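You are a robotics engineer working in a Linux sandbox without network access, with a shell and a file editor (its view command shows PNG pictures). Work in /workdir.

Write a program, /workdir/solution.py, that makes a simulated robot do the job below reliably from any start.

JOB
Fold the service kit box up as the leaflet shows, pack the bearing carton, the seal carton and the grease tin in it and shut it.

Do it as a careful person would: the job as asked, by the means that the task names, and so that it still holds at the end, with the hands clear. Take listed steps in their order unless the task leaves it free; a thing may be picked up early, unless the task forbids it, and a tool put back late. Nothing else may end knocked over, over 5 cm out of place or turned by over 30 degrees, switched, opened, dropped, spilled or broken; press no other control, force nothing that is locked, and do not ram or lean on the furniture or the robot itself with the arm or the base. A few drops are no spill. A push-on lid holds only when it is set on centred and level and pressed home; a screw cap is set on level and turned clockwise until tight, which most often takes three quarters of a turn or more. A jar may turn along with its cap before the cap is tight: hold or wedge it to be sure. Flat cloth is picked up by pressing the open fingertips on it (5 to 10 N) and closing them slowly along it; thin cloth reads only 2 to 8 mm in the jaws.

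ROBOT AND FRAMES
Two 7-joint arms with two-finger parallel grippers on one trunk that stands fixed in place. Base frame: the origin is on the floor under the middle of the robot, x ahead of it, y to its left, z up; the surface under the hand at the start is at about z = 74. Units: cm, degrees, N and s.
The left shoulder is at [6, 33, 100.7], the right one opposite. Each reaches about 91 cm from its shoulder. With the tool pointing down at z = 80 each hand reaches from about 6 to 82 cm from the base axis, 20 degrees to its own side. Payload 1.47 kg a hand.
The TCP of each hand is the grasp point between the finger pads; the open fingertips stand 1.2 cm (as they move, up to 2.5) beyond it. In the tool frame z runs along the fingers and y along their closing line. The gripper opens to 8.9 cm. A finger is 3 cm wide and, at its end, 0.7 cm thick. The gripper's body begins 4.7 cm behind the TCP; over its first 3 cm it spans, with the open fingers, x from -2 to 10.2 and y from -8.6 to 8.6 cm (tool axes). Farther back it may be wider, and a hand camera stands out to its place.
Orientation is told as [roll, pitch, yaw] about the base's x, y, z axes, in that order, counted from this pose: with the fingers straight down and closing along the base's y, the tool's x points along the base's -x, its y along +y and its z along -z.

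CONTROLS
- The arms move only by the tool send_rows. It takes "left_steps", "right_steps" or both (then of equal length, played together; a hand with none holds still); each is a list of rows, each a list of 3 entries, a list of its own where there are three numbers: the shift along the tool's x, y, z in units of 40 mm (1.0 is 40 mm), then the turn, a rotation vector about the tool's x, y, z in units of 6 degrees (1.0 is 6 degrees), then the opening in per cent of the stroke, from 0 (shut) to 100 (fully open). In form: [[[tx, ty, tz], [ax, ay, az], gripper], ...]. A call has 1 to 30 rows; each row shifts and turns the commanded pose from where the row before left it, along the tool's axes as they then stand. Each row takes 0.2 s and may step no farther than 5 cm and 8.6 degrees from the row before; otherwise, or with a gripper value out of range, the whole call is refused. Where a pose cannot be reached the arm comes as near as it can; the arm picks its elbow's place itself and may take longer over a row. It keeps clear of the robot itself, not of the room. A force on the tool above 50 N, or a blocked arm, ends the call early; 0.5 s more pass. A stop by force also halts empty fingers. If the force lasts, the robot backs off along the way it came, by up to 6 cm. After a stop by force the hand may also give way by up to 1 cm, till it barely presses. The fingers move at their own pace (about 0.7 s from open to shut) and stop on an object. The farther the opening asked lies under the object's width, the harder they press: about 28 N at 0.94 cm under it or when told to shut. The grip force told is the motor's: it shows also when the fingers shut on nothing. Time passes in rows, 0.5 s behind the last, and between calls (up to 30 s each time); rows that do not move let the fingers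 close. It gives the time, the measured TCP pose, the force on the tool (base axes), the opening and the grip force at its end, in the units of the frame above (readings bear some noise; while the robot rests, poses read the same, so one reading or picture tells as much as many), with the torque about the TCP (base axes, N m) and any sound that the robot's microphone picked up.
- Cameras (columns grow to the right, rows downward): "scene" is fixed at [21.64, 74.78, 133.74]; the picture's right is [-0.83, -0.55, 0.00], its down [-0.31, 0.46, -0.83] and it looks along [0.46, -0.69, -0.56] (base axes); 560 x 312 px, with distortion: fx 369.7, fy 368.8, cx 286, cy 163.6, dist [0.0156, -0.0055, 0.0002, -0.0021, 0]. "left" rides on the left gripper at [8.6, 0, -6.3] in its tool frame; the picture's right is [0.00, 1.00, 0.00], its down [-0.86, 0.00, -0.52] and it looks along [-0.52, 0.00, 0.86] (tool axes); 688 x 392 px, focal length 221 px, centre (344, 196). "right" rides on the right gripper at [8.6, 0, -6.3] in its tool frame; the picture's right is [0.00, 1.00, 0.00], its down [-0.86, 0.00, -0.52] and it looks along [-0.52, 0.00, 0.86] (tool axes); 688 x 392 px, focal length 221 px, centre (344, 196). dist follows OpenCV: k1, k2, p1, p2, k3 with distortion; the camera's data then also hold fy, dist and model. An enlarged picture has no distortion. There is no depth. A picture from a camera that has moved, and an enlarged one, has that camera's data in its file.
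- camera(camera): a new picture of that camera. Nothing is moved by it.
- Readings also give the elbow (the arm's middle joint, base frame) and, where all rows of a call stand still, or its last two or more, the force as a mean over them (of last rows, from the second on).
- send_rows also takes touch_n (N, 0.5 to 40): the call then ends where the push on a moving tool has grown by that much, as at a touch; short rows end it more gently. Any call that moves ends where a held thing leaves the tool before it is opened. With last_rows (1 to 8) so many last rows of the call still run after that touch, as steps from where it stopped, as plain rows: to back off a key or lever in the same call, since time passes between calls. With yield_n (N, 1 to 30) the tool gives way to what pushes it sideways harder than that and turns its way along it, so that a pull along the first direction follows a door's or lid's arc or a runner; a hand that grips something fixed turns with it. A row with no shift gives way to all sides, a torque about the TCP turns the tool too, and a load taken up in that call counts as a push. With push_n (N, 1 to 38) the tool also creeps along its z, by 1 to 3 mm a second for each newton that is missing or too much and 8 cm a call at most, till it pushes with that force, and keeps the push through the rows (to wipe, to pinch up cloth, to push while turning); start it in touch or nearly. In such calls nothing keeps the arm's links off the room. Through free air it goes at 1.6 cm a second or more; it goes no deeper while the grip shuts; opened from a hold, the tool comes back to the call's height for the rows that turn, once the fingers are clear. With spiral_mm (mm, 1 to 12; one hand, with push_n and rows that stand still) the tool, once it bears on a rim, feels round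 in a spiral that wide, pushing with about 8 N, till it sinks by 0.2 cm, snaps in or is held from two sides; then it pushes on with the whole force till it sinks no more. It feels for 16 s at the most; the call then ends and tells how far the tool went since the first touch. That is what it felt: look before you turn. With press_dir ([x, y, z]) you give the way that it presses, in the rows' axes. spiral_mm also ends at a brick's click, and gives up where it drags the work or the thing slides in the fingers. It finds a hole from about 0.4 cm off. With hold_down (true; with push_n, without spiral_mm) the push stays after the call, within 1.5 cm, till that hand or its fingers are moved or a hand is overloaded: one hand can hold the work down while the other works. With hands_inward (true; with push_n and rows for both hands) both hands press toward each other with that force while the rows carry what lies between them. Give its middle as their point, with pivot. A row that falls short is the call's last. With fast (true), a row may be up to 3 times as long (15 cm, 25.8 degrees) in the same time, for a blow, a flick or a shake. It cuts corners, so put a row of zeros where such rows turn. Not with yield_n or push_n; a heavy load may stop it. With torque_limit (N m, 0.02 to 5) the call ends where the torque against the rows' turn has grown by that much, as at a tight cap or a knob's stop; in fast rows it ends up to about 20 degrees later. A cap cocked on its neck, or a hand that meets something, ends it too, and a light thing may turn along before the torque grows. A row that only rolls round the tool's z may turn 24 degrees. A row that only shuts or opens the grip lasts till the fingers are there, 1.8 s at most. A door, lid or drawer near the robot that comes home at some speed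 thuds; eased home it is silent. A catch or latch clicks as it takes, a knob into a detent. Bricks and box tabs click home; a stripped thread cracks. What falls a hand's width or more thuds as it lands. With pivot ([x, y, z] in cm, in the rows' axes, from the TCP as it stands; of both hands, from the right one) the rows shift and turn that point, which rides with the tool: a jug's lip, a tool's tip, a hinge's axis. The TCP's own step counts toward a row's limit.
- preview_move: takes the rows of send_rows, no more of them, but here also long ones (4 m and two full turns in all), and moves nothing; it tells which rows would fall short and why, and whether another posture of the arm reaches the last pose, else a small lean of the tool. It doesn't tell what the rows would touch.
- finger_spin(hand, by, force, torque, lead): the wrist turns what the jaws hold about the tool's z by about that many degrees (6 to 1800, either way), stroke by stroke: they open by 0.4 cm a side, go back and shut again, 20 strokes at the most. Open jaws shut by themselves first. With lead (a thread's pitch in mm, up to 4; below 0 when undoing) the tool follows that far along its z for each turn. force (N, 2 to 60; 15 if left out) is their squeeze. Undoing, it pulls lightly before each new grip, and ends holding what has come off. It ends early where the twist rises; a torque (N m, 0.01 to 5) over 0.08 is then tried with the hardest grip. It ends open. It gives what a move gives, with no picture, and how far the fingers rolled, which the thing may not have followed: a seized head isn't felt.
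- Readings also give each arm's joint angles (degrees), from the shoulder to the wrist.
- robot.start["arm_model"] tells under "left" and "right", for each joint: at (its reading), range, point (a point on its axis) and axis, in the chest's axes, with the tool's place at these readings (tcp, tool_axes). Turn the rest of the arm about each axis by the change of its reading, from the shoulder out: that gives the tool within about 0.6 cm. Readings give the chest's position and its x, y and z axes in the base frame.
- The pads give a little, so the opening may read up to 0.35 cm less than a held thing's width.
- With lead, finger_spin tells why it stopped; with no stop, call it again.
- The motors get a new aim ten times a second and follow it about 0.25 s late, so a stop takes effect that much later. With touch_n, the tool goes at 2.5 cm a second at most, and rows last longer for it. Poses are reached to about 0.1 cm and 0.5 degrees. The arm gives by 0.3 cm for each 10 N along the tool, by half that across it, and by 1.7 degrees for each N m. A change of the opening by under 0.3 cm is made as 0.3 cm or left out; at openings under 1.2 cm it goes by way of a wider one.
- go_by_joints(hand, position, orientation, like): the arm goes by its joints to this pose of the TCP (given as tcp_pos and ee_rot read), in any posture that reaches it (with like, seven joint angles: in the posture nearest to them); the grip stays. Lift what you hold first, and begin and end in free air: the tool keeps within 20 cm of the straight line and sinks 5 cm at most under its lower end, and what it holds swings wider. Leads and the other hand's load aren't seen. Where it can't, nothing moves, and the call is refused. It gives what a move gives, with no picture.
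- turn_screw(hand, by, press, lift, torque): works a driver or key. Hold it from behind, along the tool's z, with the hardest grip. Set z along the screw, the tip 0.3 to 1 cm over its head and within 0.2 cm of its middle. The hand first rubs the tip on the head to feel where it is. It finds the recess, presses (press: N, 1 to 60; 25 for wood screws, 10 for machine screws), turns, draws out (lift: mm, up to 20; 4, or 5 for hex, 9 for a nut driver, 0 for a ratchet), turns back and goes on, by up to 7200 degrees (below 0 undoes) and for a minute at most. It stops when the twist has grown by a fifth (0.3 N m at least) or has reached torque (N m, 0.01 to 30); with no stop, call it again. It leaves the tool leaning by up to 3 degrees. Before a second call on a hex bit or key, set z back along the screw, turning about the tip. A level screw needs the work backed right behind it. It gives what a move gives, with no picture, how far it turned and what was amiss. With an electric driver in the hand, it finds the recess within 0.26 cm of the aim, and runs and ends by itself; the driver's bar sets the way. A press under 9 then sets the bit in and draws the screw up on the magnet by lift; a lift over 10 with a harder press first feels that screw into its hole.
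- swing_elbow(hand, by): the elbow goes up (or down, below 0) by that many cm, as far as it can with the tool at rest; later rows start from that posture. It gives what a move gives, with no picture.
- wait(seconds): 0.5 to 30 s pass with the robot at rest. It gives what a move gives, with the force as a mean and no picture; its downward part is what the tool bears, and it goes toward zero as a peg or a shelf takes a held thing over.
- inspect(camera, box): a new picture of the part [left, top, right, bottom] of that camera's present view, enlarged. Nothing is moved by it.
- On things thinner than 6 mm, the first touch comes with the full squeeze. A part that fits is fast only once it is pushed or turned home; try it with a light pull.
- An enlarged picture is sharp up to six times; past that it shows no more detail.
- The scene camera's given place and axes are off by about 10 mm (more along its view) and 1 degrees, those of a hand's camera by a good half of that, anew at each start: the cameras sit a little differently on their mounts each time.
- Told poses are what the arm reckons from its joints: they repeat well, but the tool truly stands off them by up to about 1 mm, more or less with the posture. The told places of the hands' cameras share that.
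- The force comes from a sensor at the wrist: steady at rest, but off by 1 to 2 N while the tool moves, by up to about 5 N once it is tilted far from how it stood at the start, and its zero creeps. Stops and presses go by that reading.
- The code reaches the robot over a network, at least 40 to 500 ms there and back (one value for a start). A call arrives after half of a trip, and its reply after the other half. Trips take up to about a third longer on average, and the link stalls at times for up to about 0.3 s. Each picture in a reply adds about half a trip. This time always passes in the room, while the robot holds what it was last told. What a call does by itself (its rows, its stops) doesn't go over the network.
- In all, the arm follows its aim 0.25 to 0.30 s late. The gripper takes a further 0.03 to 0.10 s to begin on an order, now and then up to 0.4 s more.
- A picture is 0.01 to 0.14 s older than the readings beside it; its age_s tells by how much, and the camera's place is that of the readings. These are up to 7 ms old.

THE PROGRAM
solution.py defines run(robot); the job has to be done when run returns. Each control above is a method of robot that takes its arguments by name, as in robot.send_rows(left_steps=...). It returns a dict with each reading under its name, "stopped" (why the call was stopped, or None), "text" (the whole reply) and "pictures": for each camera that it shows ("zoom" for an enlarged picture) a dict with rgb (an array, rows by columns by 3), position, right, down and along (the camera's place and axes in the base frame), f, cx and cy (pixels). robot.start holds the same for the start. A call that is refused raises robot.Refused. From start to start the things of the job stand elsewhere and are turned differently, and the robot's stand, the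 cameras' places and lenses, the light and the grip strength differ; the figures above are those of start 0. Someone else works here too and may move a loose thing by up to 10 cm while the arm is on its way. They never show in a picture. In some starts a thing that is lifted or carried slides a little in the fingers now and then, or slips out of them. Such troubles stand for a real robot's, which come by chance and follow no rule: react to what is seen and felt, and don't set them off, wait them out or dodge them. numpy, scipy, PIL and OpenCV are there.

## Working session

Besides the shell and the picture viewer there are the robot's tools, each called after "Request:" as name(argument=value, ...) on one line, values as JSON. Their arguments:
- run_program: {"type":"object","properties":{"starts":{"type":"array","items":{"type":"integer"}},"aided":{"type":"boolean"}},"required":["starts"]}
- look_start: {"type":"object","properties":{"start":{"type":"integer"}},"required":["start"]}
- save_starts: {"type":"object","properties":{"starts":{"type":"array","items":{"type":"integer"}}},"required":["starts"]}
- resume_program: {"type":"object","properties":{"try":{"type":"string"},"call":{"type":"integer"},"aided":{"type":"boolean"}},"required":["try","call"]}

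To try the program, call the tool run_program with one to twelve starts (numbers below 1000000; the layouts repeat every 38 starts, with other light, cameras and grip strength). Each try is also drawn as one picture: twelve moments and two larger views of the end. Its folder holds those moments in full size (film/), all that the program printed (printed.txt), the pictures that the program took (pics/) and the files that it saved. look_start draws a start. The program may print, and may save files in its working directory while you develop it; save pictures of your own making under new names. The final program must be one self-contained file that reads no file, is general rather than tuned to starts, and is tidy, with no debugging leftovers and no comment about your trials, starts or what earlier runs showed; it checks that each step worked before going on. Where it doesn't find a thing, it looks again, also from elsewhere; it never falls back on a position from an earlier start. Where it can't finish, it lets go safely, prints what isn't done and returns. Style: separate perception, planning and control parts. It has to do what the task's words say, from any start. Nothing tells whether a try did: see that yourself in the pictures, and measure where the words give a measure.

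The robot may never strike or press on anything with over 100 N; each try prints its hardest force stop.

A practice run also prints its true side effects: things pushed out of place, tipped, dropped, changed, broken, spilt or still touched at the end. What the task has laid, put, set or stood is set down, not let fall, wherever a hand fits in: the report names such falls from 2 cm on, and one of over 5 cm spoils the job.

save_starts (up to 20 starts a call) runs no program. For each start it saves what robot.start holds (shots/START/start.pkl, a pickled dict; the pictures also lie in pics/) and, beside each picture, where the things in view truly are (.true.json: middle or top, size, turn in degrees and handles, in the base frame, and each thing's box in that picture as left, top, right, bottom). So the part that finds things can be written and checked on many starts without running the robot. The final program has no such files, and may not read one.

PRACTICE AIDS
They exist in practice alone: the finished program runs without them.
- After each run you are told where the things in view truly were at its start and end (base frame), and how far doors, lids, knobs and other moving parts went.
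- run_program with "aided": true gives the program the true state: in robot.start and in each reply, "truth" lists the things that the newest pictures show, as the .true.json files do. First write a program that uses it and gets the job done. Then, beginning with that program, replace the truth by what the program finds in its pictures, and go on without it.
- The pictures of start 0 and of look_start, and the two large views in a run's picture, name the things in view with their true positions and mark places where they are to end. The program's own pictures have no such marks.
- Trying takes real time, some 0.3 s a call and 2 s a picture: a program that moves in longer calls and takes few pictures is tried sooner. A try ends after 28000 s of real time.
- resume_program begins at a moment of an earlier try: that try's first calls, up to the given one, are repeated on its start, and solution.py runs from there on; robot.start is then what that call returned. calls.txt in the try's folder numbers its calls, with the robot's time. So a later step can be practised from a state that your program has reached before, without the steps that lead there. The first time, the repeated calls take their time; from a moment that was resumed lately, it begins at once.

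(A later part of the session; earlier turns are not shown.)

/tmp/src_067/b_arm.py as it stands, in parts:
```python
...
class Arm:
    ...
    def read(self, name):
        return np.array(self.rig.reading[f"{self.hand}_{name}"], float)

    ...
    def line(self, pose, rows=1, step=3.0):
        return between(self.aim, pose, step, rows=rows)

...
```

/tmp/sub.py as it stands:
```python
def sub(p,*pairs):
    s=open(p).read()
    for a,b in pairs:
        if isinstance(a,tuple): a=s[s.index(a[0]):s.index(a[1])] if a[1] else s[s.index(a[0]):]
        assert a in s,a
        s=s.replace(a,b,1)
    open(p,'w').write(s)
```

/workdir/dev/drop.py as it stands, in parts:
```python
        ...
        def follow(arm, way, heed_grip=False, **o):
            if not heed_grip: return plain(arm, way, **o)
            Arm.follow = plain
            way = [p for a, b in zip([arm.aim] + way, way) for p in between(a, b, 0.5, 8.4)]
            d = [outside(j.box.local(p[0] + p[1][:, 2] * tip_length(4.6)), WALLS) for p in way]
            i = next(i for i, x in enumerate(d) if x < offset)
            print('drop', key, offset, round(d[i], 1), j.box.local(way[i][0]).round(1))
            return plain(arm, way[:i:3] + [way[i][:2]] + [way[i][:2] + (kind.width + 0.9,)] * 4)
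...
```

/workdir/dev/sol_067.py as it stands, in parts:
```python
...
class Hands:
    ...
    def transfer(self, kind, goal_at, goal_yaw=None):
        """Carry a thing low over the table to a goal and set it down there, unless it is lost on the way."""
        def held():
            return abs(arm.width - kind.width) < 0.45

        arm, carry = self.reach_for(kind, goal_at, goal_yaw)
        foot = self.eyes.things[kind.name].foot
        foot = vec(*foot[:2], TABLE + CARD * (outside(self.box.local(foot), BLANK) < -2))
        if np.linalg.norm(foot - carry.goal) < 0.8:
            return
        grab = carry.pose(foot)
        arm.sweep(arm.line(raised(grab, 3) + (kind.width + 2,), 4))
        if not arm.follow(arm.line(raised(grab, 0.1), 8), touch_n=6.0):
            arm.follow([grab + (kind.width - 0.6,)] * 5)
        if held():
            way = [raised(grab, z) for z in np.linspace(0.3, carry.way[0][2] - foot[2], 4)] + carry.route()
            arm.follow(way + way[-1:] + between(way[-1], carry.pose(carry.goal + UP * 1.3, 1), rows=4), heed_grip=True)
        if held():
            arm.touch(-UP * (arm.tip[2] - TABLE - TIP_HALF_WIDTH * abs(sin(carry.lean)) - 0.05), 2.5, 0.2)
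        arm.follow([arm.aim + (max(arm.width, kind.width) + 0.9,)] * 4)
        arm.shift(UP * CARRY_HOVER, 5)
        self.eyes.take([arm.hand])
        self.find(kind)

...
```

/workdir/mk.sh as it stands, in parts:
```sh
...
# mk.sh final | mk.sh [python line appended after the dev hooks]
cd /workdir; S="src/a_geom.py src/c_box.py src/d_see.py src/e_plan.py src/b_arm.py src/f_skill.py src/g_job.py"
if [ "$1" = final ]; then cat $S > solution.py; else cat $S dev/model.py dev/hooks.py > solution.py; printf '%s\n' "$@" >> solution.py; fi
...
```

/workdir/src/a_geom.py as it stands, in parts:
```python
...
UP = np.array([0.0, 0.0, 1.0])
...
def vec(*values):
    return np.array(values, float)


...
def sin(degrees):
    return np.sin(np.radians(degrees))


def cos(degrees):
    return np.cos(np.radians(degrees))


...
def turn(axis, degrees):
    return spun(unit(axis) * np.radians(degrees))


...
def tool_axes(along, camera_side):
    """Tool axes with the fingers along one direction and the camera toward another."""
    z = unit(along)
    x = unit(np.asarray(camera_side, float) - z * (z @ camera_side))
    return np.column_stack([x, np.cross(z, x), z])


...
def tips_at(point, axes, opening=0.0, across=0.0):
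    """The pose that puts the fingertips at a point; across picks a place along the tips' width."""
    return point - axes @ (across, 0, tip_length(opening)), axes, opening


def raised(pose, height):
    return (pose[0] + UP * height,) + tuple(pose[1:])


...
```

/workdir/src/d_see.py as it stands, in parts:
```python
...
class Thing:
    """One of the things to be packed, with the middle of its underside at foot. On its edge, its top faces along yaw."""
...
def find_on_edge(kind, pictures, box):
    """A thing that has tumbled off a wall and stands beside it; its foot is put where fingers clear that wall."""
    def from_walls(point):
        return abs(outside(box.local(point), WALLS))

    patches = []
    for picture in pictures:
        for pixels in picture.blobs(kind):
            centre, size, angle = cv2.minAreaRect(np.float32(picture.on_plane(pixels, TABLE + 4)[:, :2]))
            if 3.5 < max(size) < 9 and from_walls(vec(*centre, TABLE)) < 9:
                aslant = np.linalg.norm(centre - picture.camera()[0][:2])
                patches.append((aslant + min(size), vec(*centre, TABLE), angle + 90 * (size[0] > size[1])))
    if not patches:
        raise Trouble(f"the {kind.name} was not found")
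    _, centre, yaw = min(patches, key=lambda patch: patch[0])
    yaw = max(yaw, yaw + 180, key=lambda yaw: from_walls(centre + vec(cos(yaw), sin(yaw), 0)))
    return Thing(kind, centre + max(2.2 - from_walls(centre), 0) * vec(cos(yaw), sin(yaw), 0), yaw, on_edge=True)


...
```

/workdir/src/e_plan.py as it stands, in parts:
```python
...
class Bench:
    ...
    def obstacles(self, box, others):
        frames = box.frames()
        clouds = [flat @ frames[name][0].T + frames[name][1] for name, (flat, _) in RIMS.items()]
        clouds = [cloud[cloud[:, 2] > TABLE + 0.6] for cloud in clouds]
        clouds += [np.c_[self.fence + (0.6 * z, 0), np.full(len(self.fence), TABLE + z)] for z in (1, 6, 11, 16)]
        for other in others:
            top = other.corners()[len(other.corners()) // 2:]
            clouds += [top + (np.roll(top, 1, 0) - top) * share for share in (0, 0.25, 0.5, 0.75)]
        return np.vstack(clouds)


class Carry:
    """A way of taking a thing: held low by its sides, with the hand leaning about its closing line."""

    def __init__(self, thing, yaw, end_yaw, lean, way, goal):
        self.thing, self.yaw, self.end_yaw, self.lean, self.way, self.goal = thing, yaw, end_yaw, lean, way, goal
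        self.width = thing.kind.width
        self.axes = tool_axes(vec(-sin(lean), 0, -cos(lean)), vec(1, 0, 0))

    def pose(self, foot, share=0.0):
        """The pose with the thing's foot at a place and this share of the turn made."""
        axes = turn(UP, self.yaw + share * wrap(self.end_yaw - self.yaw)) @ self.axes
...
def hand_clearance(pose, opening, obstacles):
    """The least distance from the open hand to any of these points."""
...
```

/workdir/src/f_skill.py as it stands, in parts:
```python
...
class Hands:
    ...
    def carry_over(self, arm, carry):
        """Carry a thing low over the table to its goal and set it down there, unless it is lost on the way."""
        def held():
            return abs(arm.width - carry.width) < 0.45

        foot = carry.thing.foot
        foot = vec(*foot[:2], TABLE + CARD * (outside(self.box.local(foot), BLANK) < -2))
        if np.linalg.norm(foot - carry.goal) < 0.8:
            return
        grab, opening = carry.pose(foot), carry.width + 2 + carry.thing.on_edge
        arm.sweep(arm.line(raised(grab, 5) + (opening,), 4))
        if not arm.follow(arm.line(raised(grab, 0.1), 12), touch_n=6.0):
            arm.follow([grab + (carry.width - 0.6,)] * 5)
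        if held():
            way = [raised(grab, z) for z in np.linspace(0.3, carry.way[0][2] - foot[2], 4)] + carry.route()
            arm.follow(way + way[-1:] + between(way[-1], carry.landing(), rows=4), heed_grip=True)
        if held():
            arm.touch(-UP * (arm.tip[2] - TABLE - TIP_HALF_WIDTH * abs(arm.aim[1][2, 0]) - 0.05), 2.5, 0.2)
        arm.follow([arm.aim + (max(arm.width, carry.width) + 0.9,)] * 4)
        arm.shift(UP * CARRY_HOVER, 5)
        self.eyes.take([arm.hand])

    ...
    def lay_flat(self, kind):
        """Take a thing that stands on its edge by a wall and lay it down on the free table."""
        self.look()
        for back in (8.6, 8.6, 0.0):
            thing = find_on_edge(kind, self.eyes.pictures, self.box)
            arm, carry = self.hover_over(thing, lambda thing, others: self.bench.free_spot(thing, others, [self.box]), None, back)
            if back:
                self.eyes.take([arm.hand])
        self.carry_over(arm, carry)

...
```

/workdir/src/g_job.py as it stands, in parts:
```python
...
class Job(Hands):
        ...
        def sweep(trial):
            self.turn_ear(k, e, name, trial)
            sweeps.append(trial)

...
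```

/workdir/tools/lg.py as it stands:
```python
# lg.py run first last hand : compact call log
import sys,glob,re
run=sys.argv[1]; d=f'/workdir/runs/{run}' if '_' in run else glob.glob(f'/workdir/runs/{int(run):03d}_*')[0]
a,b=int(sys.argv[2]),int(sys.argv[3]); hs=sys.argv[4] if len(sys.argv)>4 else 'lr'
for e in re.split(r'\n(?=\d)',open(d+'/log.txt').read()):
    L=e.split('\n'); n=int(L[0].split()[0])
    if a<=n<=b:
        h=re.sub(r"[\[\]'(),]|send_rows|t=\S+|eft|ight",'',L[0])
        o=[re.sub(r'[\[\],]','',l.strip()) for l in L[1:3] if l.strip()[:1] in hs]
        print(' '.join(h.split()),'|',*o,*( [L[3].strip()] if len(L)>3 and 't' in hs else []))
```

Request:
resume_program(try="065_start12", call=490, aided=true)

```text
start 12: the program ran to its end; ended at 3356 s after 1328 calls; force stops 0; side effects: grease tin was let fall 2 cm into its place; picture: runs/068_start12/film.png
truly, at the start (base frame, cm): service kit box middle [57.6, -11.1, 74.1], turned 1.0 degrees; bearing carton middle [56.0, -36.1, 74.8], turned -64.0 degrees; service kit box inside top [57.6, -10.9, 74.3], turned 1.0 degrees; seal carton middle [41.7, -34.8, 74.8], turned 13.0 degrees; grease tin middle [67.4, 34.2, 74.9], turned -62.0 degrees; service kit box left lid wing middle [47.1, 8.6, 74.1], turned to 0.0 degrees (shut 90.0, open 0.0); service kit box left back ear middle [46.4, -1.3, 74.1], turned to 0.0 degrees (shut 90.0, open 0.0); service kit box lid middle [57.3, 8.5, 74.1], turned to 0.0 degrees (shut 90.0, open 0.0); service kit box back wall middle [57.4, -1.0, 74.1], turned to -0.0 degrees (shut 90.0, open 0.0); service kit box left side middle [46.6, -11.3, 74.1], turned to 0.0 degrees (shut 90.0, open 0.0); service kit box lid flap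 middle [57.1, 17.6, 74.1], turned to 0.0 degrees (shut 90.0, open 0.0); service kit box right lid wing middle [67.4, 9.0, 74.1], turned to 0.0 degrees (shut 90.0, open 0.0); service kit box right back ear middle [68.5, -0.9, 74.1], turned to 0.0 degrees (shut 90.0, open 0.0); service kit box left front ear middle [46.8, -21.5, 74.1], turned to 0.0 degrees (shut 90.0, open 0.0); service kit box right side middle [68.7, -10.9, 74.1], turned to 0.0 degrees (shut 90.0, open 0.0); service kit box front wall middle [57.8, -21.2, 74.1], turned to -0.0 degrees (shut 90.0, open 0.0)
truly, at the end (base frame, cm): service kit box middle [53.1, -5.2, 74.1], turned 0.0 degrees; bearing carton middle [50.0, -7.5, 75.1], turned -92.0 degrees; service kit box inside top [53.1, -5.1, 74.3], turned 0.0 degrees; seal carton middle [55.0, -8.1, 75.1], turned -8.0 degrees; grease tin middle [60.9, -0.9, 76.5], turned -89.0 degrees; service kit box lid flap middle [53.2, 21.7, 81.5], turned to 43.8 degrees (shut 90.0, open 0.0); service kit box wall top middle [53.1, -13.1, 77.9], turned to 90.8 degrees (shut 90.0, open 0.0); service kit box lid middle [53.2, 13.8, 77.8], turned to -1.1 degrees (shut 90.0, open 0.0); service kit box right lid wing middle [61.6, 13.6, 79.2], turned to 100.1 degrees (shut 90.0, open 0.0); service kit box front wall middle [53.1, -13.4, 76.1], turned to 89.2 degrees (shut 90.0, open 0.0); service kit box left lid wing middle [44.8, 13.6, 79.2], turned to 101.2 degrees (shut 90.0, open 0.0); service kit box inner wall middle [53.1, -12.7, 76.1], turned to 88.1 degrees (shut 90.0, open 0.0); service kit box right side middle [62.2, -5.3, 76.1], turned to 91.5 degrees (shut 90.0, open 0.0); service kit box left side middle [44.0, -5.2, 76.1], turned to 90.3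 degrees (shut 90.0, open 0.0); service kit box back wall middle [53.2, 4.7, 74.8], turned to 19.5 degrees (shut 90.0, open 0.0); service kit box left back ear middle [46.2, 2.8, 76.0], turned to 84.1 degrees (shut 90.0, open 0.0)
truly, parts that move: service kit box left lid wing turns from 90 (shut) to 0 (open) degrees: 0 at the start, 0 to 101.3 on the way, 101.2 at the end; service kit box left back ear turns from 90 (shut) to 0 (open) degrees: 0 at the start, 0 to 84.1 on the way, 84.1 at the end; service kit box lid turns from 90 (shut) to 0 (open) degrees: 0 at the start, -1.1 to 0 on the way, -1.1 at the end; service kit box back wall turns from 90 (shut) to 0 (open) degrees: -0 at the start, -0 to 20.2 on the way, 19.5 at the end; service kit box left side turns from 90 (shut) to 0 (open) degrees: 0 at the start, 0 to 90.3 on the way, 90.3 at the end; service kit box lid flap turns from 90 (shut) to 0 (open) degrees: 0 at the start, 0 to 43.9 on the way, 43.8 at the end; service kit box right lid wing turns from 90 (shut) to 0 (open) degrees: 0 at the start, 0 to 100.1 on the way, 100.1 at the end; service kit box right back ear turns from 90 (shut) to 0 (open) degrees: 0 at the start, 0 to 85.4 on the way, 84.8 at the end
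 -88.0, 88)
hover 1525 [6.9 3.9 0. ] 179 right 359 [ 60. -36.  74.] (array([7.6, 4.5, 2.5]), -88.0, 88)
hover 1528 [7.  4.5 0. ] 181 right 361 [ 60. -36.  74.] (array([7.6, 4.5, 2.5]), -88.0, 88)
hover 1531 [7.  4.5 0. ] 180 right 360 [ 60. -36.  74.] (array([7.6, 4.5, 2.5]), -88.0, 88)
hover 1556 [7. 4. 0.] 179 right 359 [ 60. -36.  74.] (array([7.6, 4.4, 2.5]), -88.0, 88)
hover 1559 [7.  4.5 0. ] 180 right 360 [ 60. -36.  74.] (array([7.6, 4.4, 2.5]), -88.0, 88)
hover 1562 [7.  4.5 0. ] 180 right 360 [ 60. -36.  74.] (array([7.6, 4.4, 2.5]), -88.0, 88)
packing: the grease tin was not found
hover 1609 [7.  4.1 0. ] 179 right 359 [ 60. -36.  74.] (array([7.6, 4.5, 2.5]), -88.0, 88)
hover 1612 [7.  4.5 0. ] 180 right 360 [ 60. -36.  74.] (array([7.6, 4.5, 2.5]), -88.0, 88)
hover 1615 [7.  4.5 0. ] 180 right 360 [ 60. -36.  74.] (array([7.6, 4.5, 2.5]), -88.0, 88)
hover 1640 [7. 4. 0.] 180 right 360 [ 60. -36.  74.] (array([7.6, 4.5, 2.5]), -88.0, 88)
hover 1643 [7.  4.5 0. ] 180 right 360 [ 60. -36.  74.] (array([7.6, 4.5, 2.5]), -88.0, 88)
hover 1646 [7.  4.5 0. ] 180 right 360 [ 60. -36.  74.] (array([7.6, 4.5, 2.5]), -88.0, 88)
hover 1671 [7. 4. 0.] 180 right 360 [ 60. -36.  74.] (array([7.6, 4.5, 2.5]), -88.0, 88)
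hover 1674 [7.  4.5 0. ] 180 right 360 [ 60. -36.  74.] (array([7.6, 4.5, 2.5]), -88.0, 88)
hover 1677 [7.  4.5 0. ] 180 right 360 [ 60. -36.  74.] (array([7.6, 4.5, 2.5]), -88.0, 88)
packing: the grease tin was not found
hover 1724 [7. 4. 0.] 179 right 359 [ 60. -36.  74.] (array([7.5, 4.5, 2.5]), -88.0, 88)
hover 1727 [7.  4.5 0. ] 180 right 360 [ 60. -36.  74.] (array([7.5, 4.5, 2.5]), -88.0, 88)
hover 1730 [7.  4.5 0. ] 180 right 360 [ 60. -36.  74.] (array([7.5, 4.5, 2.5]), -88.0, 88)
hover 1755 [7.  4.2 0. ] 179 right 359 [ 60. -36.  74.] (array([7.6, 4.5, 2.5]), -88.0, 88)
hover 1758 [7.  4.5 0. ] 180 right 360 [ 60. -36.  74.] (array([7.6, 4.5, 2.5]), -88.0, 88)
hover 1761 [7.  4.5 0. ] 181 right 361 [ 60. -36.  74.] (array([7.6, 4.5, 2.5]), -88.0, 88)
hover 1786 [7. 4. 0.] 177 right 357 [ 60. -36.  74.] (array([7.6, 4.5, 2.5]), -88.0, 88)
hover 1789 [7.  4.5 0. ] 180 right 360 [ 60. -36.  74.] (array([7.6, 4.5, 2.5]), -88.0, 88)
hover 1792 [7.  4.5 0. ] 180 right 360 [ 60. -36.  74.] (array([7.6, 4.5, 2.5]), -88.0, 88)
packing: the grease tin was not found
Stopped: packing did not work. Not done: pack the cartons and the tin; shut the lid.
end fS=92 nS=90 fFE=90 nFE=90 fBE=85 nBE=84 FW=89 WT=91 IW=88 BW=20 fW=100 nW=101 FL=44 cpu 132
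```

```bash
cd /workdir && head -30 runs/068_start12/dev.txt | cut -c1-200; n=$(grep -m1 -n "hover" runs/068_start12/dev.txt | cut -d' ' -f2); python3 tools/lg.py 068_start12 1526 1540 rt | sed 's/j=[-0-9 ]*//g; s/fS=.*//'| cut -c1-260
```

```text
  look@495  (486, 12) [ 0.07  0.01 -0.18] FL=33/44
drop b 0.3 0.3 [-2.  -8.1  7.3]
   STOP@501 stopped in row 19 (right hand): the held thing left the tool; the commanded pose is now the measured one
transfer@505 b 1  |  
  look@510  (372, 14) [ 0.08 -0.09 -0.21] FL=33/44
truth 510 (array([ -0.2, -16.1,   0.8]), -86.0, 0)
drop s -0.8 -1.1 [ 1.  -6.7  7.3]
  look@543  (263, 25) [ 0.15 -0.19  0.12] fW=104/100 FL=33/44
hover 544 [ 1.3 -5.6  0. ] 82 right 82 [ 62. -36.  74.] (array([ 1.3, -5.8,  2.5]), -8.0, 90)
hover 547 [ 1.2 -5.6  0. ] 82 right 82 [ 62. -36.  74.] (array([ 1.3, -5.8,  2.5]), -8.0, 90)
hover 550 [ 1.2 -5.6  0. ] 82 right 82 [ 62. -36.  74.] (array([ 1.3, -5.8,  2.5]), -8.0, 90)
  look@574  (258, 33) [ 0.18 -0.2   0.18] fW=105/100 FL=33/44
hover 575 [ 1.3 -5.6  0. ] 82 right 82 [ 62. -36.  74.] (array([ 1.2, -5.8,  2.5]), -8.0, 90)
hover 578 [ 1.1 -5.6  0. ] 82 right 82 [ 62. -36.  74.] (array([ 1.2, -5.8,  2.5]), -8.0, 90)
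hover 581 [ 1.1 -5.6  0. ] 82 right 82 [ 62. -36.  74.] (array([ 1.2, -5.8,  2.5]), -8.0, 90)
  look@605  (257, 35) [ 0.2  -0.2   0.24] fW=105/100 FL=34/44
hover 606 [ 1.2 -5.6  0. ] 82 right 82 [ 62. -36.  74.] (array([ 1.2, -5.8,  2.5]), -8.0, 90)
hover 609 [ 1.1 -5.6  0. ] 82 right 82 [ 62. -36.  74.] (array([ 1.2, -5.8,  2.5]), -8.0, 90)
hover 612 [ 1.1 -5.6  0. ] 82 right 82 [ 62. -36.  74.] (array([ 1.2, -5.8,  2.5]), -8.0, 90)
T the seal carton was not found
  look@639  (364, 13) [ 0.09 -0.11 -0.19] FL=35/44
truth 639 (array([ 1.3, -5.9,  2.5]), -8.0, 90)
drop g -0.2 -0.3 [8.4 4.4 7.6]
  look@671  (254, 26) [ 0.19 -0.2   0.18] fW=105/100 FL=34/44
hover 672 [6.9 3.8 0. ] 178 right 358 [ 62. -36.  74.] (array([7.6, 4.5, 2.5]), -88.0, 88)
hover 675 [7.  4.5 0. ] 182 right 362 [ 62. -36.  74.] (array([7.6, 4.5, 2.5]), -88.0, 88)
hover 678 [7.  4.6 0. ] 180 right 360 [ 62. -36.  74.] (array([7.6, 4.5, 2.5]), -88.0, 88)
  look@702  (270, 35) [ 0.24 -0.19  0.07] fW=107/100 FL=34/44
hover 703 [6.9 3.8 0. ] 178 right 358 [ 62. -36.  74.] (array([7.5, 4.5, 2.5]), -88.0, 88)
hover 706 [7.  4.5 0. ] 181 right 361 [ 62. -36.  74.] (array([7.5, 4.5, 2.5]), -88.0, 88)
1527 r 2 | r p=51.7 -1.16 91.07 r=-0.2 -0.1 179.5 F=-0.8 0.7 0.7 w=8.88 [53.22 -5.1   0.66] 
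1528 go_by_joints r 0 | r p=51.65 -0.81 89.65 r=0.3 0.0 -179.5 F=-0.8 0.1 1.2 w=8.88 [53.22 -5.1   0.66] 
1530 r 2 | r p=51.71 -0.81 91.01 r=0.2 0.1 -179.5 F=-0.8 1.3 1.2 w=8.88 [53.22 -5.1   0.66] 
1531 go_by_joints r 0 | r p=60.33 -0.71 89.67 r=0.1 -0.3 -179.7 F=-0.9 0.4 1.2 w=8.88 [53.22 -5.1   0.66] 
1532 r 4 | r p=60.38 -0.66 83.07 r=0.0 -0.2 -179.6 F=-0.9 1.5 1.5 w=7.47 [53.22 -5.1   0.66] 
1533 r 12 touch_n 6.0 stopped in row 12 r hand: the force on the tool changed by as mu | r p=60.33 -0.65 79.36 r=-0.1 -0.2 -179.7 F=-0.3 0.3 2.4 w=7.52 [53.18 -5.12  0.66] 
1534 r 4 | r p=60.29 -0.65 79.27 r=0.0 -0.1 -179.7 F=-0.8 1.1 0.9 w=8.44 [53.18 -5.12  0.66] 
1535 r 5 | r p=60.31 -0.7 91.3 r=0.0 -0.1 -179.7 F=-0.7 0.9 0.6 w=8.44 [53.18 -5.12  0.66] 
1537 go_by_joints l 0 | r p=60.32 -0.7 91.29 r=0.0 -0.1 -179.7 F=-0.9 0.7 1.0 w=8.44 [53.18 -5.12  0.66] 
1538 r 4 | r p=60.27 -0.71 101.86 r=0.0 -0.1 -179.8 F=-1.1 1.2 1.0 w=8.88 [53.18 -5.12  0.66] 
1539 go_by_joints r 0 | r p=43.99 -36.07 101.93 r=-0.2 -0.1 0.0 F=-0.7 0.6 1.1 w=8.88 [53.18 -5.12  0.66] 
```

```bash
cd /workdir && python3 - <<'E'
exec(open('/tmp/sub.py').read())
sub('src/d_see.py',
('''stands beside it; its foot is put where fingers clear that wall."""''','''stands on its edge beside it, facing away from that wall."""'''),
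('''    return Thing(kind, centre + max(2.2 - from_walls(centre), 0) * vec(cos(yaw), sin(yaw), 0), yaw, on_edge=True)''',
'''    return Thing(kind, centre, yaw, on_edge=True)'''))
sub('src/e_plan.py',
('''        return np.vstack(clouds)
''','''        return np.vstack(clouds)

    def clear_of_walls(self, box, thing):
        """A thing on its edge, with its foot shifted to where the open fingers pass the walls beside it."""
        axes, obstacles = turn(UP, thing.yaw) @ tool_axes(-UP, vec(1, 0, 0)), self.obstacles(box, [])

        def merit(shift):
            pose = tips_at(thing.foot + shift + UP * 1.7, axes, thing.kind.width + 2)
            return min(hand_clearance(pose, pose[2], obstacles), 0.35) - 0.1 * np.linalg.norm(shift)

        shifts = [axes @ (out, along, 0) for out in np.arange(0, 1.5, 0.2) for along in np.arange(-1.2, 1.3, 0.2)]
        return Thing(thing.kind, thing.foot + max(shifts, key=merit), thing.yaw, on_edge=True)
'''))
sub('src/f_skill.py',
('''        grab, opening = carry.pose(foot), carry.width + 2 + carry.thing.on_edge
        arm.sweep(arm.line(raised(grab, 5) + (opening,), 4))
        if not arm.follow(arm.line(raised(grab, 0.1), 12), touch_n=6.0):''','''        grab = carry.pose(foot)
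        arm.sweep(arm.line(raised(grab, 4) + (carry.width + 2,), 4))
        if not arm.follow(arm.line(raised(grab, 0.1), 10), touch_n=6.0):'''),
('''            thing = find_on_edge(kind, self.eyes.pictures, self.box)
''','''            thing = self.bench.clear_of_walls(self.box, find_on_edge(kind, self.eyes.pictures, self.box))
'''))
E
python3 tools/res.py 065_start12 490 6 6 "$(cat dev/drop.py)" "SETUP = lambda j: (j.stand_back(), j.look(), _drops(j, [('b',-0.1),('s',-0.8),('g',-0.2)]))"
```

```text
065_start12 490
```

Request:
resume_program(try="065_start12", call=490, aided=true)

```text
start 12: the program crashed; ended at 1256 s after 166 calls; force stops 0; side effects: none; picture: runs/069_start12/film.png
truly, at the start (base frame, cm): service kit box middle [57.6, -11.1, 74.1], turned 1.0 degrees; bearing carton middle [56.0, -36.1, 74.8], turned -64.0 degrees; service kit box inside top [57.6, -10.9, 74.3], turned 1.0 degrees; seal carton middle [41.7, -34.8, 74.8], turned 13.0 degrees; grease tin middle [67.4, 34.2, 74.9], turned -62.0 degrees; service kit box left lid wing middle [47.1, 8.6, 74.1], turned to 0.0 degrees (shut 90.0, open 0.0); service kit box left back ear middle [46.4, -1.3, 74.1], turned to 0.0 degrees (shut 90.0, open 0.0); service kit box lid middle [57.3, 8.5, 74.1], turned to 0.0 degrees (shut 90.0, open 0.0); service kit box back wall middle [57.4, -1.0, 74.1], turned to -0.0 degrees (shut 90.0, open 0.0); service kit box left side middle [46.6, -11.3, 74.1], turned to 0.0 degrees (shut 90.0, open 0.0); service kit box lid flap middle [57.1, 17.6, 74.1], turned to 0.0 degrees (shut 90.0, open 0.0); service kit box right lid wing middle [67.4, 9.0, 74.1], turned to 0.0 degrees (shut 90.0, open 0.0); service kit box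 right back ear middle [68.5, -0.9, 74.1], turned to 0.0 degrees (shut 90.0, open 0.0); service kit box left front ear middle [46.8, -21.5, 74.1], turned to 0.0 degrees (shut 90.0, open 0.0); service kit box right side middle [68.7, -10.9, 74.1], turned to 0.0 degrees (shut 90.0, open 0.0); service kit box front wall middle [57.8, -21.2, 74.1], turned to -0.0 degrees (shut 90.0, open 0.0)
truly, at the end (base frame, cm): service kit box middle [52.7, -42.2, 79.9], turned 5.0 degrees; bearing carton middle [58.7, -45.8, 76.6], turned 95.0 degrees; service kit box inside top [52.8, -42.0, 80.0], turned 5.0 degrees; seal carton middle [51.6, -36.4, 76.2], turned 4.0 degrees; grease tin middle [60.0, -36.1, 76.6], turned -62.0 degrees; service kit box left lid wing middle [47.8, -23.6, 89.0], turned to 101.2 degrees (shut 90.0, open 0.0); service kit box left back ear middle [47.9, -34.5, 85.8], turned to 84.1 degrees (shut 90.0, open 0.0); service kit box lid middle [53.4, -23.0, 82.6], turned to -1.5 degrees (shut 90.0, open 0.0); service kit box lid flap middle [54.9, -14.8, 85.3], turned to 43.8 degrees (shut 90.0, open 0.0); service kit box back wall middle [52.3, -32.2, 80.4], turned to 18.5 degrees (shut 90.0, open 0.0); service kit box left side middle [46.9, -42.7, 87.2], turned to 90.3 degrees (shut 90.0, open 0.0); service kit box right lid wing middle [60.8, -22.6, 78.3], turned to 99.9 degrees (shut 90.0, open 0.0); service kit box right back ear middle [58.6, -33.6, 76.9], turned to 82.4 degrees (shut 90.0, open 0.0); service kit box wall top middle [55.7, -49.8, 82.8], turned to 90.8 degrees (shut 90.0, open 0.0); service kit box inner wall middle [54.5, -49.6, 81.4], turned to 88.1 degrees (shut 90.0, open 0.0); service kit box right side middle [61.0, -41.5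, 75.6], turned to 90.3 degrees (shut 90.0, open 0.0)
truly, parts that move: service kit box left lid wing turns from 90 (shut) to 0 (open) degrees: 0 at the start, 0 to 101.3 on the way, 101.2 at the end; service kit box left back ear turns from 90 (shut) to 0 (open) degrees: 0 at the start, 0 to 84.1 on the way, 84.1 at the end; service kit box lid turns from 90 (shut) to 0 (open) degrees: 0 at the start, -1.5 to 0 on the way, -1.5 at the end; service kit box back wall turns from 90 (shut) to 0 (open) degrees: -0 at the start, -0 to 20.2 on the way, 18.5 at the end; service kit box left side turns from 90 (shut) to 0 (open) degrees: 0 at the start, 0 to 90.3 on the way, 90.3 at the end; service kit box lid flap turns from 90 (shut) to 0 (open) degrees: 0 at the start, 0 to 43.9 on the way, 43.8 at the end; service kit box right lid wing turns from 90 (shut) to 0 (open) degrees: 0 at the start, 0 to 100.1 on the way, 99.9 at the end; service kit box right back ear turns from 90 (shut) to 0 (open) degrees: 0 at the start, 0 to 89.9 on the way, 82.4 at the end
drop b -0.1 -0.2 [-2.1 -7.6  7.3]
truth 519 (array([-1.7, -5.1,  2.8]), 98.0, 90)
drop s -0.8 -1.1 [ 1.  -6.7  7.3]
hover 553 [ 0.4 -4.7  0. ] 95 right 275 [ 54. -38.  74.] (array([ 0.5, -4.7,  2.6]), 7.0, 111)
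hover 556 [ 0.5 -4.6  0. ] 95 right 275 [ 64. -36.  74.] (array([ 0.5, -4.7,  2.6]), 7.0, 111)
hover 559 [ 0.5 -4.5  0. ] 95 right 275 [ 54. -38.  74.] (array([ 0.5, -4.7,  2.6]), 7.0, 111)
T the seal carton was not found
truth 591 (array([ -0. , -31.2,   2.2]), 5.0, 90)
drop g -0.2 -0.3 [8.4 4.4 7.6]
hover 624 [-2.1  3.7  0. ] 277 right 277 [ 58. -36.  74.] (array([7.6, 4.6, 2.5]), -88.0, 88)
hover 627 [7.6 5.2 0. ] 177 right 357 [ 60. -36.  74.] (array([7.6, 4.6, 2.5]), -88.0, 88)
hover 630 [7.2 5.5 0. ] 180 right 360 [ 60. -36.  74.] (array([7.6, 4.6, 2.5]), -88.0, 88)
   !!@640 right hand out of reach, approached as far as the arm can: row 3 (row 3: the arm is stretched; short by 2.3 cm and 0.0 degrees)
  look@648 BAD (0, 67) [ 0.8  36.62 -3.58] fW=104/100 FL=36/44
  look@652 BAD (0, 68) [ 0.8  36.62 -3.58] fW=104/100 FL=36/44
  look@656 BAD (98, 48) [ 0.8  36.62 -3.58] fW=104/100 FL=36/44
Traceback (most recent call last):
  File "solution.py", line 1986, in run
    _run(_Spy(robot)); print('end', _state(), 'cpu', round(_time.process_time()))
    ~~~~^^^^^^^^^^^^^
  File "solution.py", line 1868, in run
    job = Job(robot)
  File "solution.py", line 1974, in init
    SETUP(j)
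    ~~~~~^^^
  File "solution.py", line 2011, in <lambda>
    SETUP = lambda j: (j.stand_back(), j.look(), _drops(j, [('b',-0.1),('s',-0.8),('g',-0.2)]))
                                                 ~~~~~~^^^^^^^^^^^^^^^^^^^^^^^^^^^^^^^^^^^^^^^
  File "solution.py", line 2007, in _drops
    j.stand_back(); j.step_back(j.front, -6, 20); j.look()
                                                  ~~~~~~^^
  File "solution.py", line 1187, in look
    raise Trouble("the box does not look as it should")
<run_path>.Trouble: the box does not look as it should
```

```bash
cd /workdir && cat runs/069_start12/dev.txt | cut -c1-200; python3 tools/lg.py 069_start12 500 519 rt | sed 's/j=[-0-9 ]*//g; s/fS=.*//'| cut -c1-200;  python3 tools/lg.py 069_start12 559 566 rt | sed 's/j=[-0-9 ]*//g; s/fS=.*//'| cut -c1-200; python3 tools/lg.py 069_start12 630 638 rt | sed 's/j=[-0-9 ]*//g; s/fS=.*//'| cut -c1-200
```

```text
  look@495  (452, 24) [ 0.07  0.06 -0.17] FL=35/44
drop b -0.1 -0.2 [-2.1 -7.6  7.3]
transfer@514 b 1  |  
  look@519  (373, 9) [ 0.08 -0.13 -0.1 ] FL=36/44
truth 519 (array([-1.7, -5.1,  2.8]), 98.0, 90)
drop s -0.8 -1.1 [ 1.  -6.7  7.3]
  look@552  (271, 27) [ 0.13 -0.21  0.27] fW=104/100 FL=34/44
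hover 553 [ 0.4 -4.7  0. ] 95 right 275 [ 54. -38.  74.] (array([ 0.5, -4.7,  2.6]), 7.0, 111)
hover 556 [ 0.5 -4.6  0. ] 95 right 275 [ 64. -36.  74.] (array([ 0.5, -4.7,  2.6]), 7.0, 111)
hover 559 [ 0.5 -4.5  0. ] 95 right 275 [ 54. -38.  74.] (array([ 0.5, -4.7,  2.6]), 7.0, 111)
  look@586  (317, 29) [ 0.17 -0.16 -0.06] fW=105/100 FL=36/44
T the seal carton was not found
  look@591  (392, 7) [ 0.1  -0.12 -0.27] FL=37/44
truth 591 (array([ -0. , -31.2,   2.2]), 5.0, 90)
drop g -0.2 -0.3 [8.4 4.4 7.6]
  look@623  (309, 17) [ 0.2  -0.2  -0.02] fW=104/100 FL=36/44
hover 624 [-2.1  3.7  0. ] 277 right 277 [ 58. -36.  74.] (array([7.6, 4.6, 2.5]), -88.0, 88)
hover 627 [7.6 5.2 0. ] 177 right 357 [ 60. -36.  74.] (array([7.6, 4.6, 2.5]), -88.0, 88)
hover 630 [7.2 5.5 0. ] 180 right 360 [ 60. -36.  74.] (array([7.6, 4.6, 2.5]), -88.0, 88)
   !!@640 right hand out of reach, approached as far as the arm can: row 3 (row 3: the arm is stretched; short by 2.3 cm and 0.0 degrees)
transfer@643 g 1  |  
  look@648 BAD (0, 67) [ 0.8  36.62 -3.58] fW=104/100 FL=36/44
  look@652 BAD (0, 68) [ 0.8  36.62 -3.58] fW=104/100 FL=36/44
  look@656 BAD (98, 48) [ 0.8  36.62 -3.58] fW=104/100 FL=36/44
500 r 5 | r p=55.85 -36.09 76.58 r=-0.1 0.3 -153.7 F=-0.4 -0.1 4.6 w=4.99 [52.88 -5.44  0.83] 
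501 r 27 | r p=51.01 -13.04 81.27 r=0.0 0.1 -179.1 F=0.0 0.8 3.2 w=5.96 [52.92 -5.46  0.83] 
502 r 4 | r p=51.0 -13.03 81.21 r=0.0 0.1 -179.1 F=-0.4 -0.2 1.2 w=6.88 [52.92 -5.46  0.83] 
503 r 5 | r p=50.96 -13.1 93.25 r=0.0 0.1 -179.2 F=-0.5 0.2 0.6 w=6.88 [52.92 -5.46  0.83] 
505 l 3 | r p=50.99 -13.08 93.23 r=0.0 0.1 -179.2 F=-0.3 0.1 1.0 w=6.88 [52.92 -5.46  0.83] 
506 go_by_joints l 0 | r p=50.98 -13.08 93.24 r=0.0 0.1 -179.2 F=0.2 0.1 0.9 w=6.88 [52.92 -5.46  0.83] 
507 r 3 | r p=50.98 -13.11 101.94 r=0.1 0.1 -179.2 F=0.0 0.2 0.6 w=8.88 [52.92 -5.46  0.83] 
508 go_by_joints r 0 | r p=44.08 -36.02 101.96 r=0.1 0.2 -0.1 F=-0.2 0.4 0.5 w=8.88 [52.92 -5.46  0.83] 
511 go_by_joints l 0 | r p=44.08 -36.02 101.98 r=0.1 0.2 0.0 F=-0.1 0.4 1.0 w=8.88 [52.92 -5.46  0.83] 
512 go_by_joints r 0 | r p=46.04 -15.96 102.02 r=-0.2 0.2 90.2 F=-0.1 0.2 1.3 w=8.88 [52.92 -5.46  0.83] 
515 go_by_joints l 0 | r p=46.05 -15.99 101.99 r=-0.2 0.2 90.0 F=0.0 0.0 1.4 w=8.88 [52.92 -5.46  0.83] 
516 go_by_joints r 0 | r p=52.99 -25.4 93.96 r=0.1 0.0 90.0 F=0.1 0.5 1.5 w=8.88 [52.92 -5.46  0.83] 
517 r 6 | r p=53.04 -11.33 93.95 r=-0.1 0.2 90.0 F=0.1 0.3 1.0 w=0.0 [52.92 -5.46  0.83] 
559 go_by_joints r 0 | r p=53.64 -10.07 89.77 r=0.1 0.0 94.7 F=0.2 0.4 1.3 w=8.88 [52.92 -5.46  0.83] 
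560 r 4 | r p=53.63 -10.17 82.04 r=0.1 0.0 94.8 F=-0.1 0.0 1.6 w=6.39 [52.92 -5.46  0.83] 
561 r 10 touch_n 6.0 | r p=53.63 -10.2 78.14 r=0.2 0.0 94.8 F=-0.1 0.4 1.3 w=6.39 [52.92 -5.46  0.83] 
562 r 5 | r p=53.71 -10.11 78.38 r=0.1 -0.2 94.9 F=-1.7 1.1 6.6 w=4.32 [53.34 -5.38  1.16] 
563 r 24 | r p=54.04 -37.92 79.08 r=0.0 -33.9 94.8 F=0.0 0.4 1.3 w=4.32 [53.34 -5.38  1.16] 
564 r 12 touch_n 2.5 stopped in row 9 r hand: the force on the tool changed by as muc | r p=53.98 -38.01 77.82 r=0.0 -34.0 94.8 F=-0.1 -0.3 1.7 w=4.32 [53.34 -5.38  1.16] 
565 r 4 | r p=53.98 -38.01 77.82 r=0.0 -34.0 94.8 F=-0.1 0.0 1.7 w=5.31 [53.34 -5.38  1.16] 
566 r 5 | r p=53.91 -37.98 89.81 r=0.0 -33.8 94.7 F=0.0 0.6 0.9 w=5.31 [53.34 -5.38  1.16] 
630 go_by_joints r 0 | r p=60.69 0.07 89.71 r=0.1 -0.2 -179.6 F=0.1 0.9 1.3 w=8.88 [53.34 -5.38  1.16] 
631 r 4 | r p=60.63 0.01 82.11 r=0.1 -0.1 -179.6 F=0.1 0.1 1.3 w=6.49 [53.34 -5.38  1.16] 
632 r 10 touch_n 6.0 | r p=60.62 0.03 78.22 r=0.1 -0.1 -179.6 F=0.0 0.5 1.2 w=6.44 [53.34 -5.38  1.16] 
633 r 5 | r p=60.66 0.06 78.25 r=-0.2 0.0 -179.6 F=0.6 0.8 3.5 w=4.71 [53.26 -5.62  0.16] 
634 r 27 | r p=59.94 -35.92 79.05 r=0.2 -34.3 -179.8 F=1.0 0.4 0.3 w=4.67 [ 52.46 -42.44   5.97] 
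635 r 12 touch_n 2.5 stopped in row 3 r hand: the force on the tool changed by as muc | r p=60.02 -36.0 78.95 r=0.1 -33.8 -179.6 F=0.3 0.8 1.1 w=4.67 [ 52.5  -42.42   5.58] 
636 r 4 | r p=59.99 -35.91 78.95 r=0.1 -33.8 -179.6 F=0.2 0.5 1.1 w=5.59 [ 52.74 -42.2    4.72] 
637 r 5 | r p=59.95 -35.97 91.0 r=0.1 -33.8 -179.7 F=0.3 0.7 1.3 w=5.59 [ 52.74 -42.2    4.72] 
```

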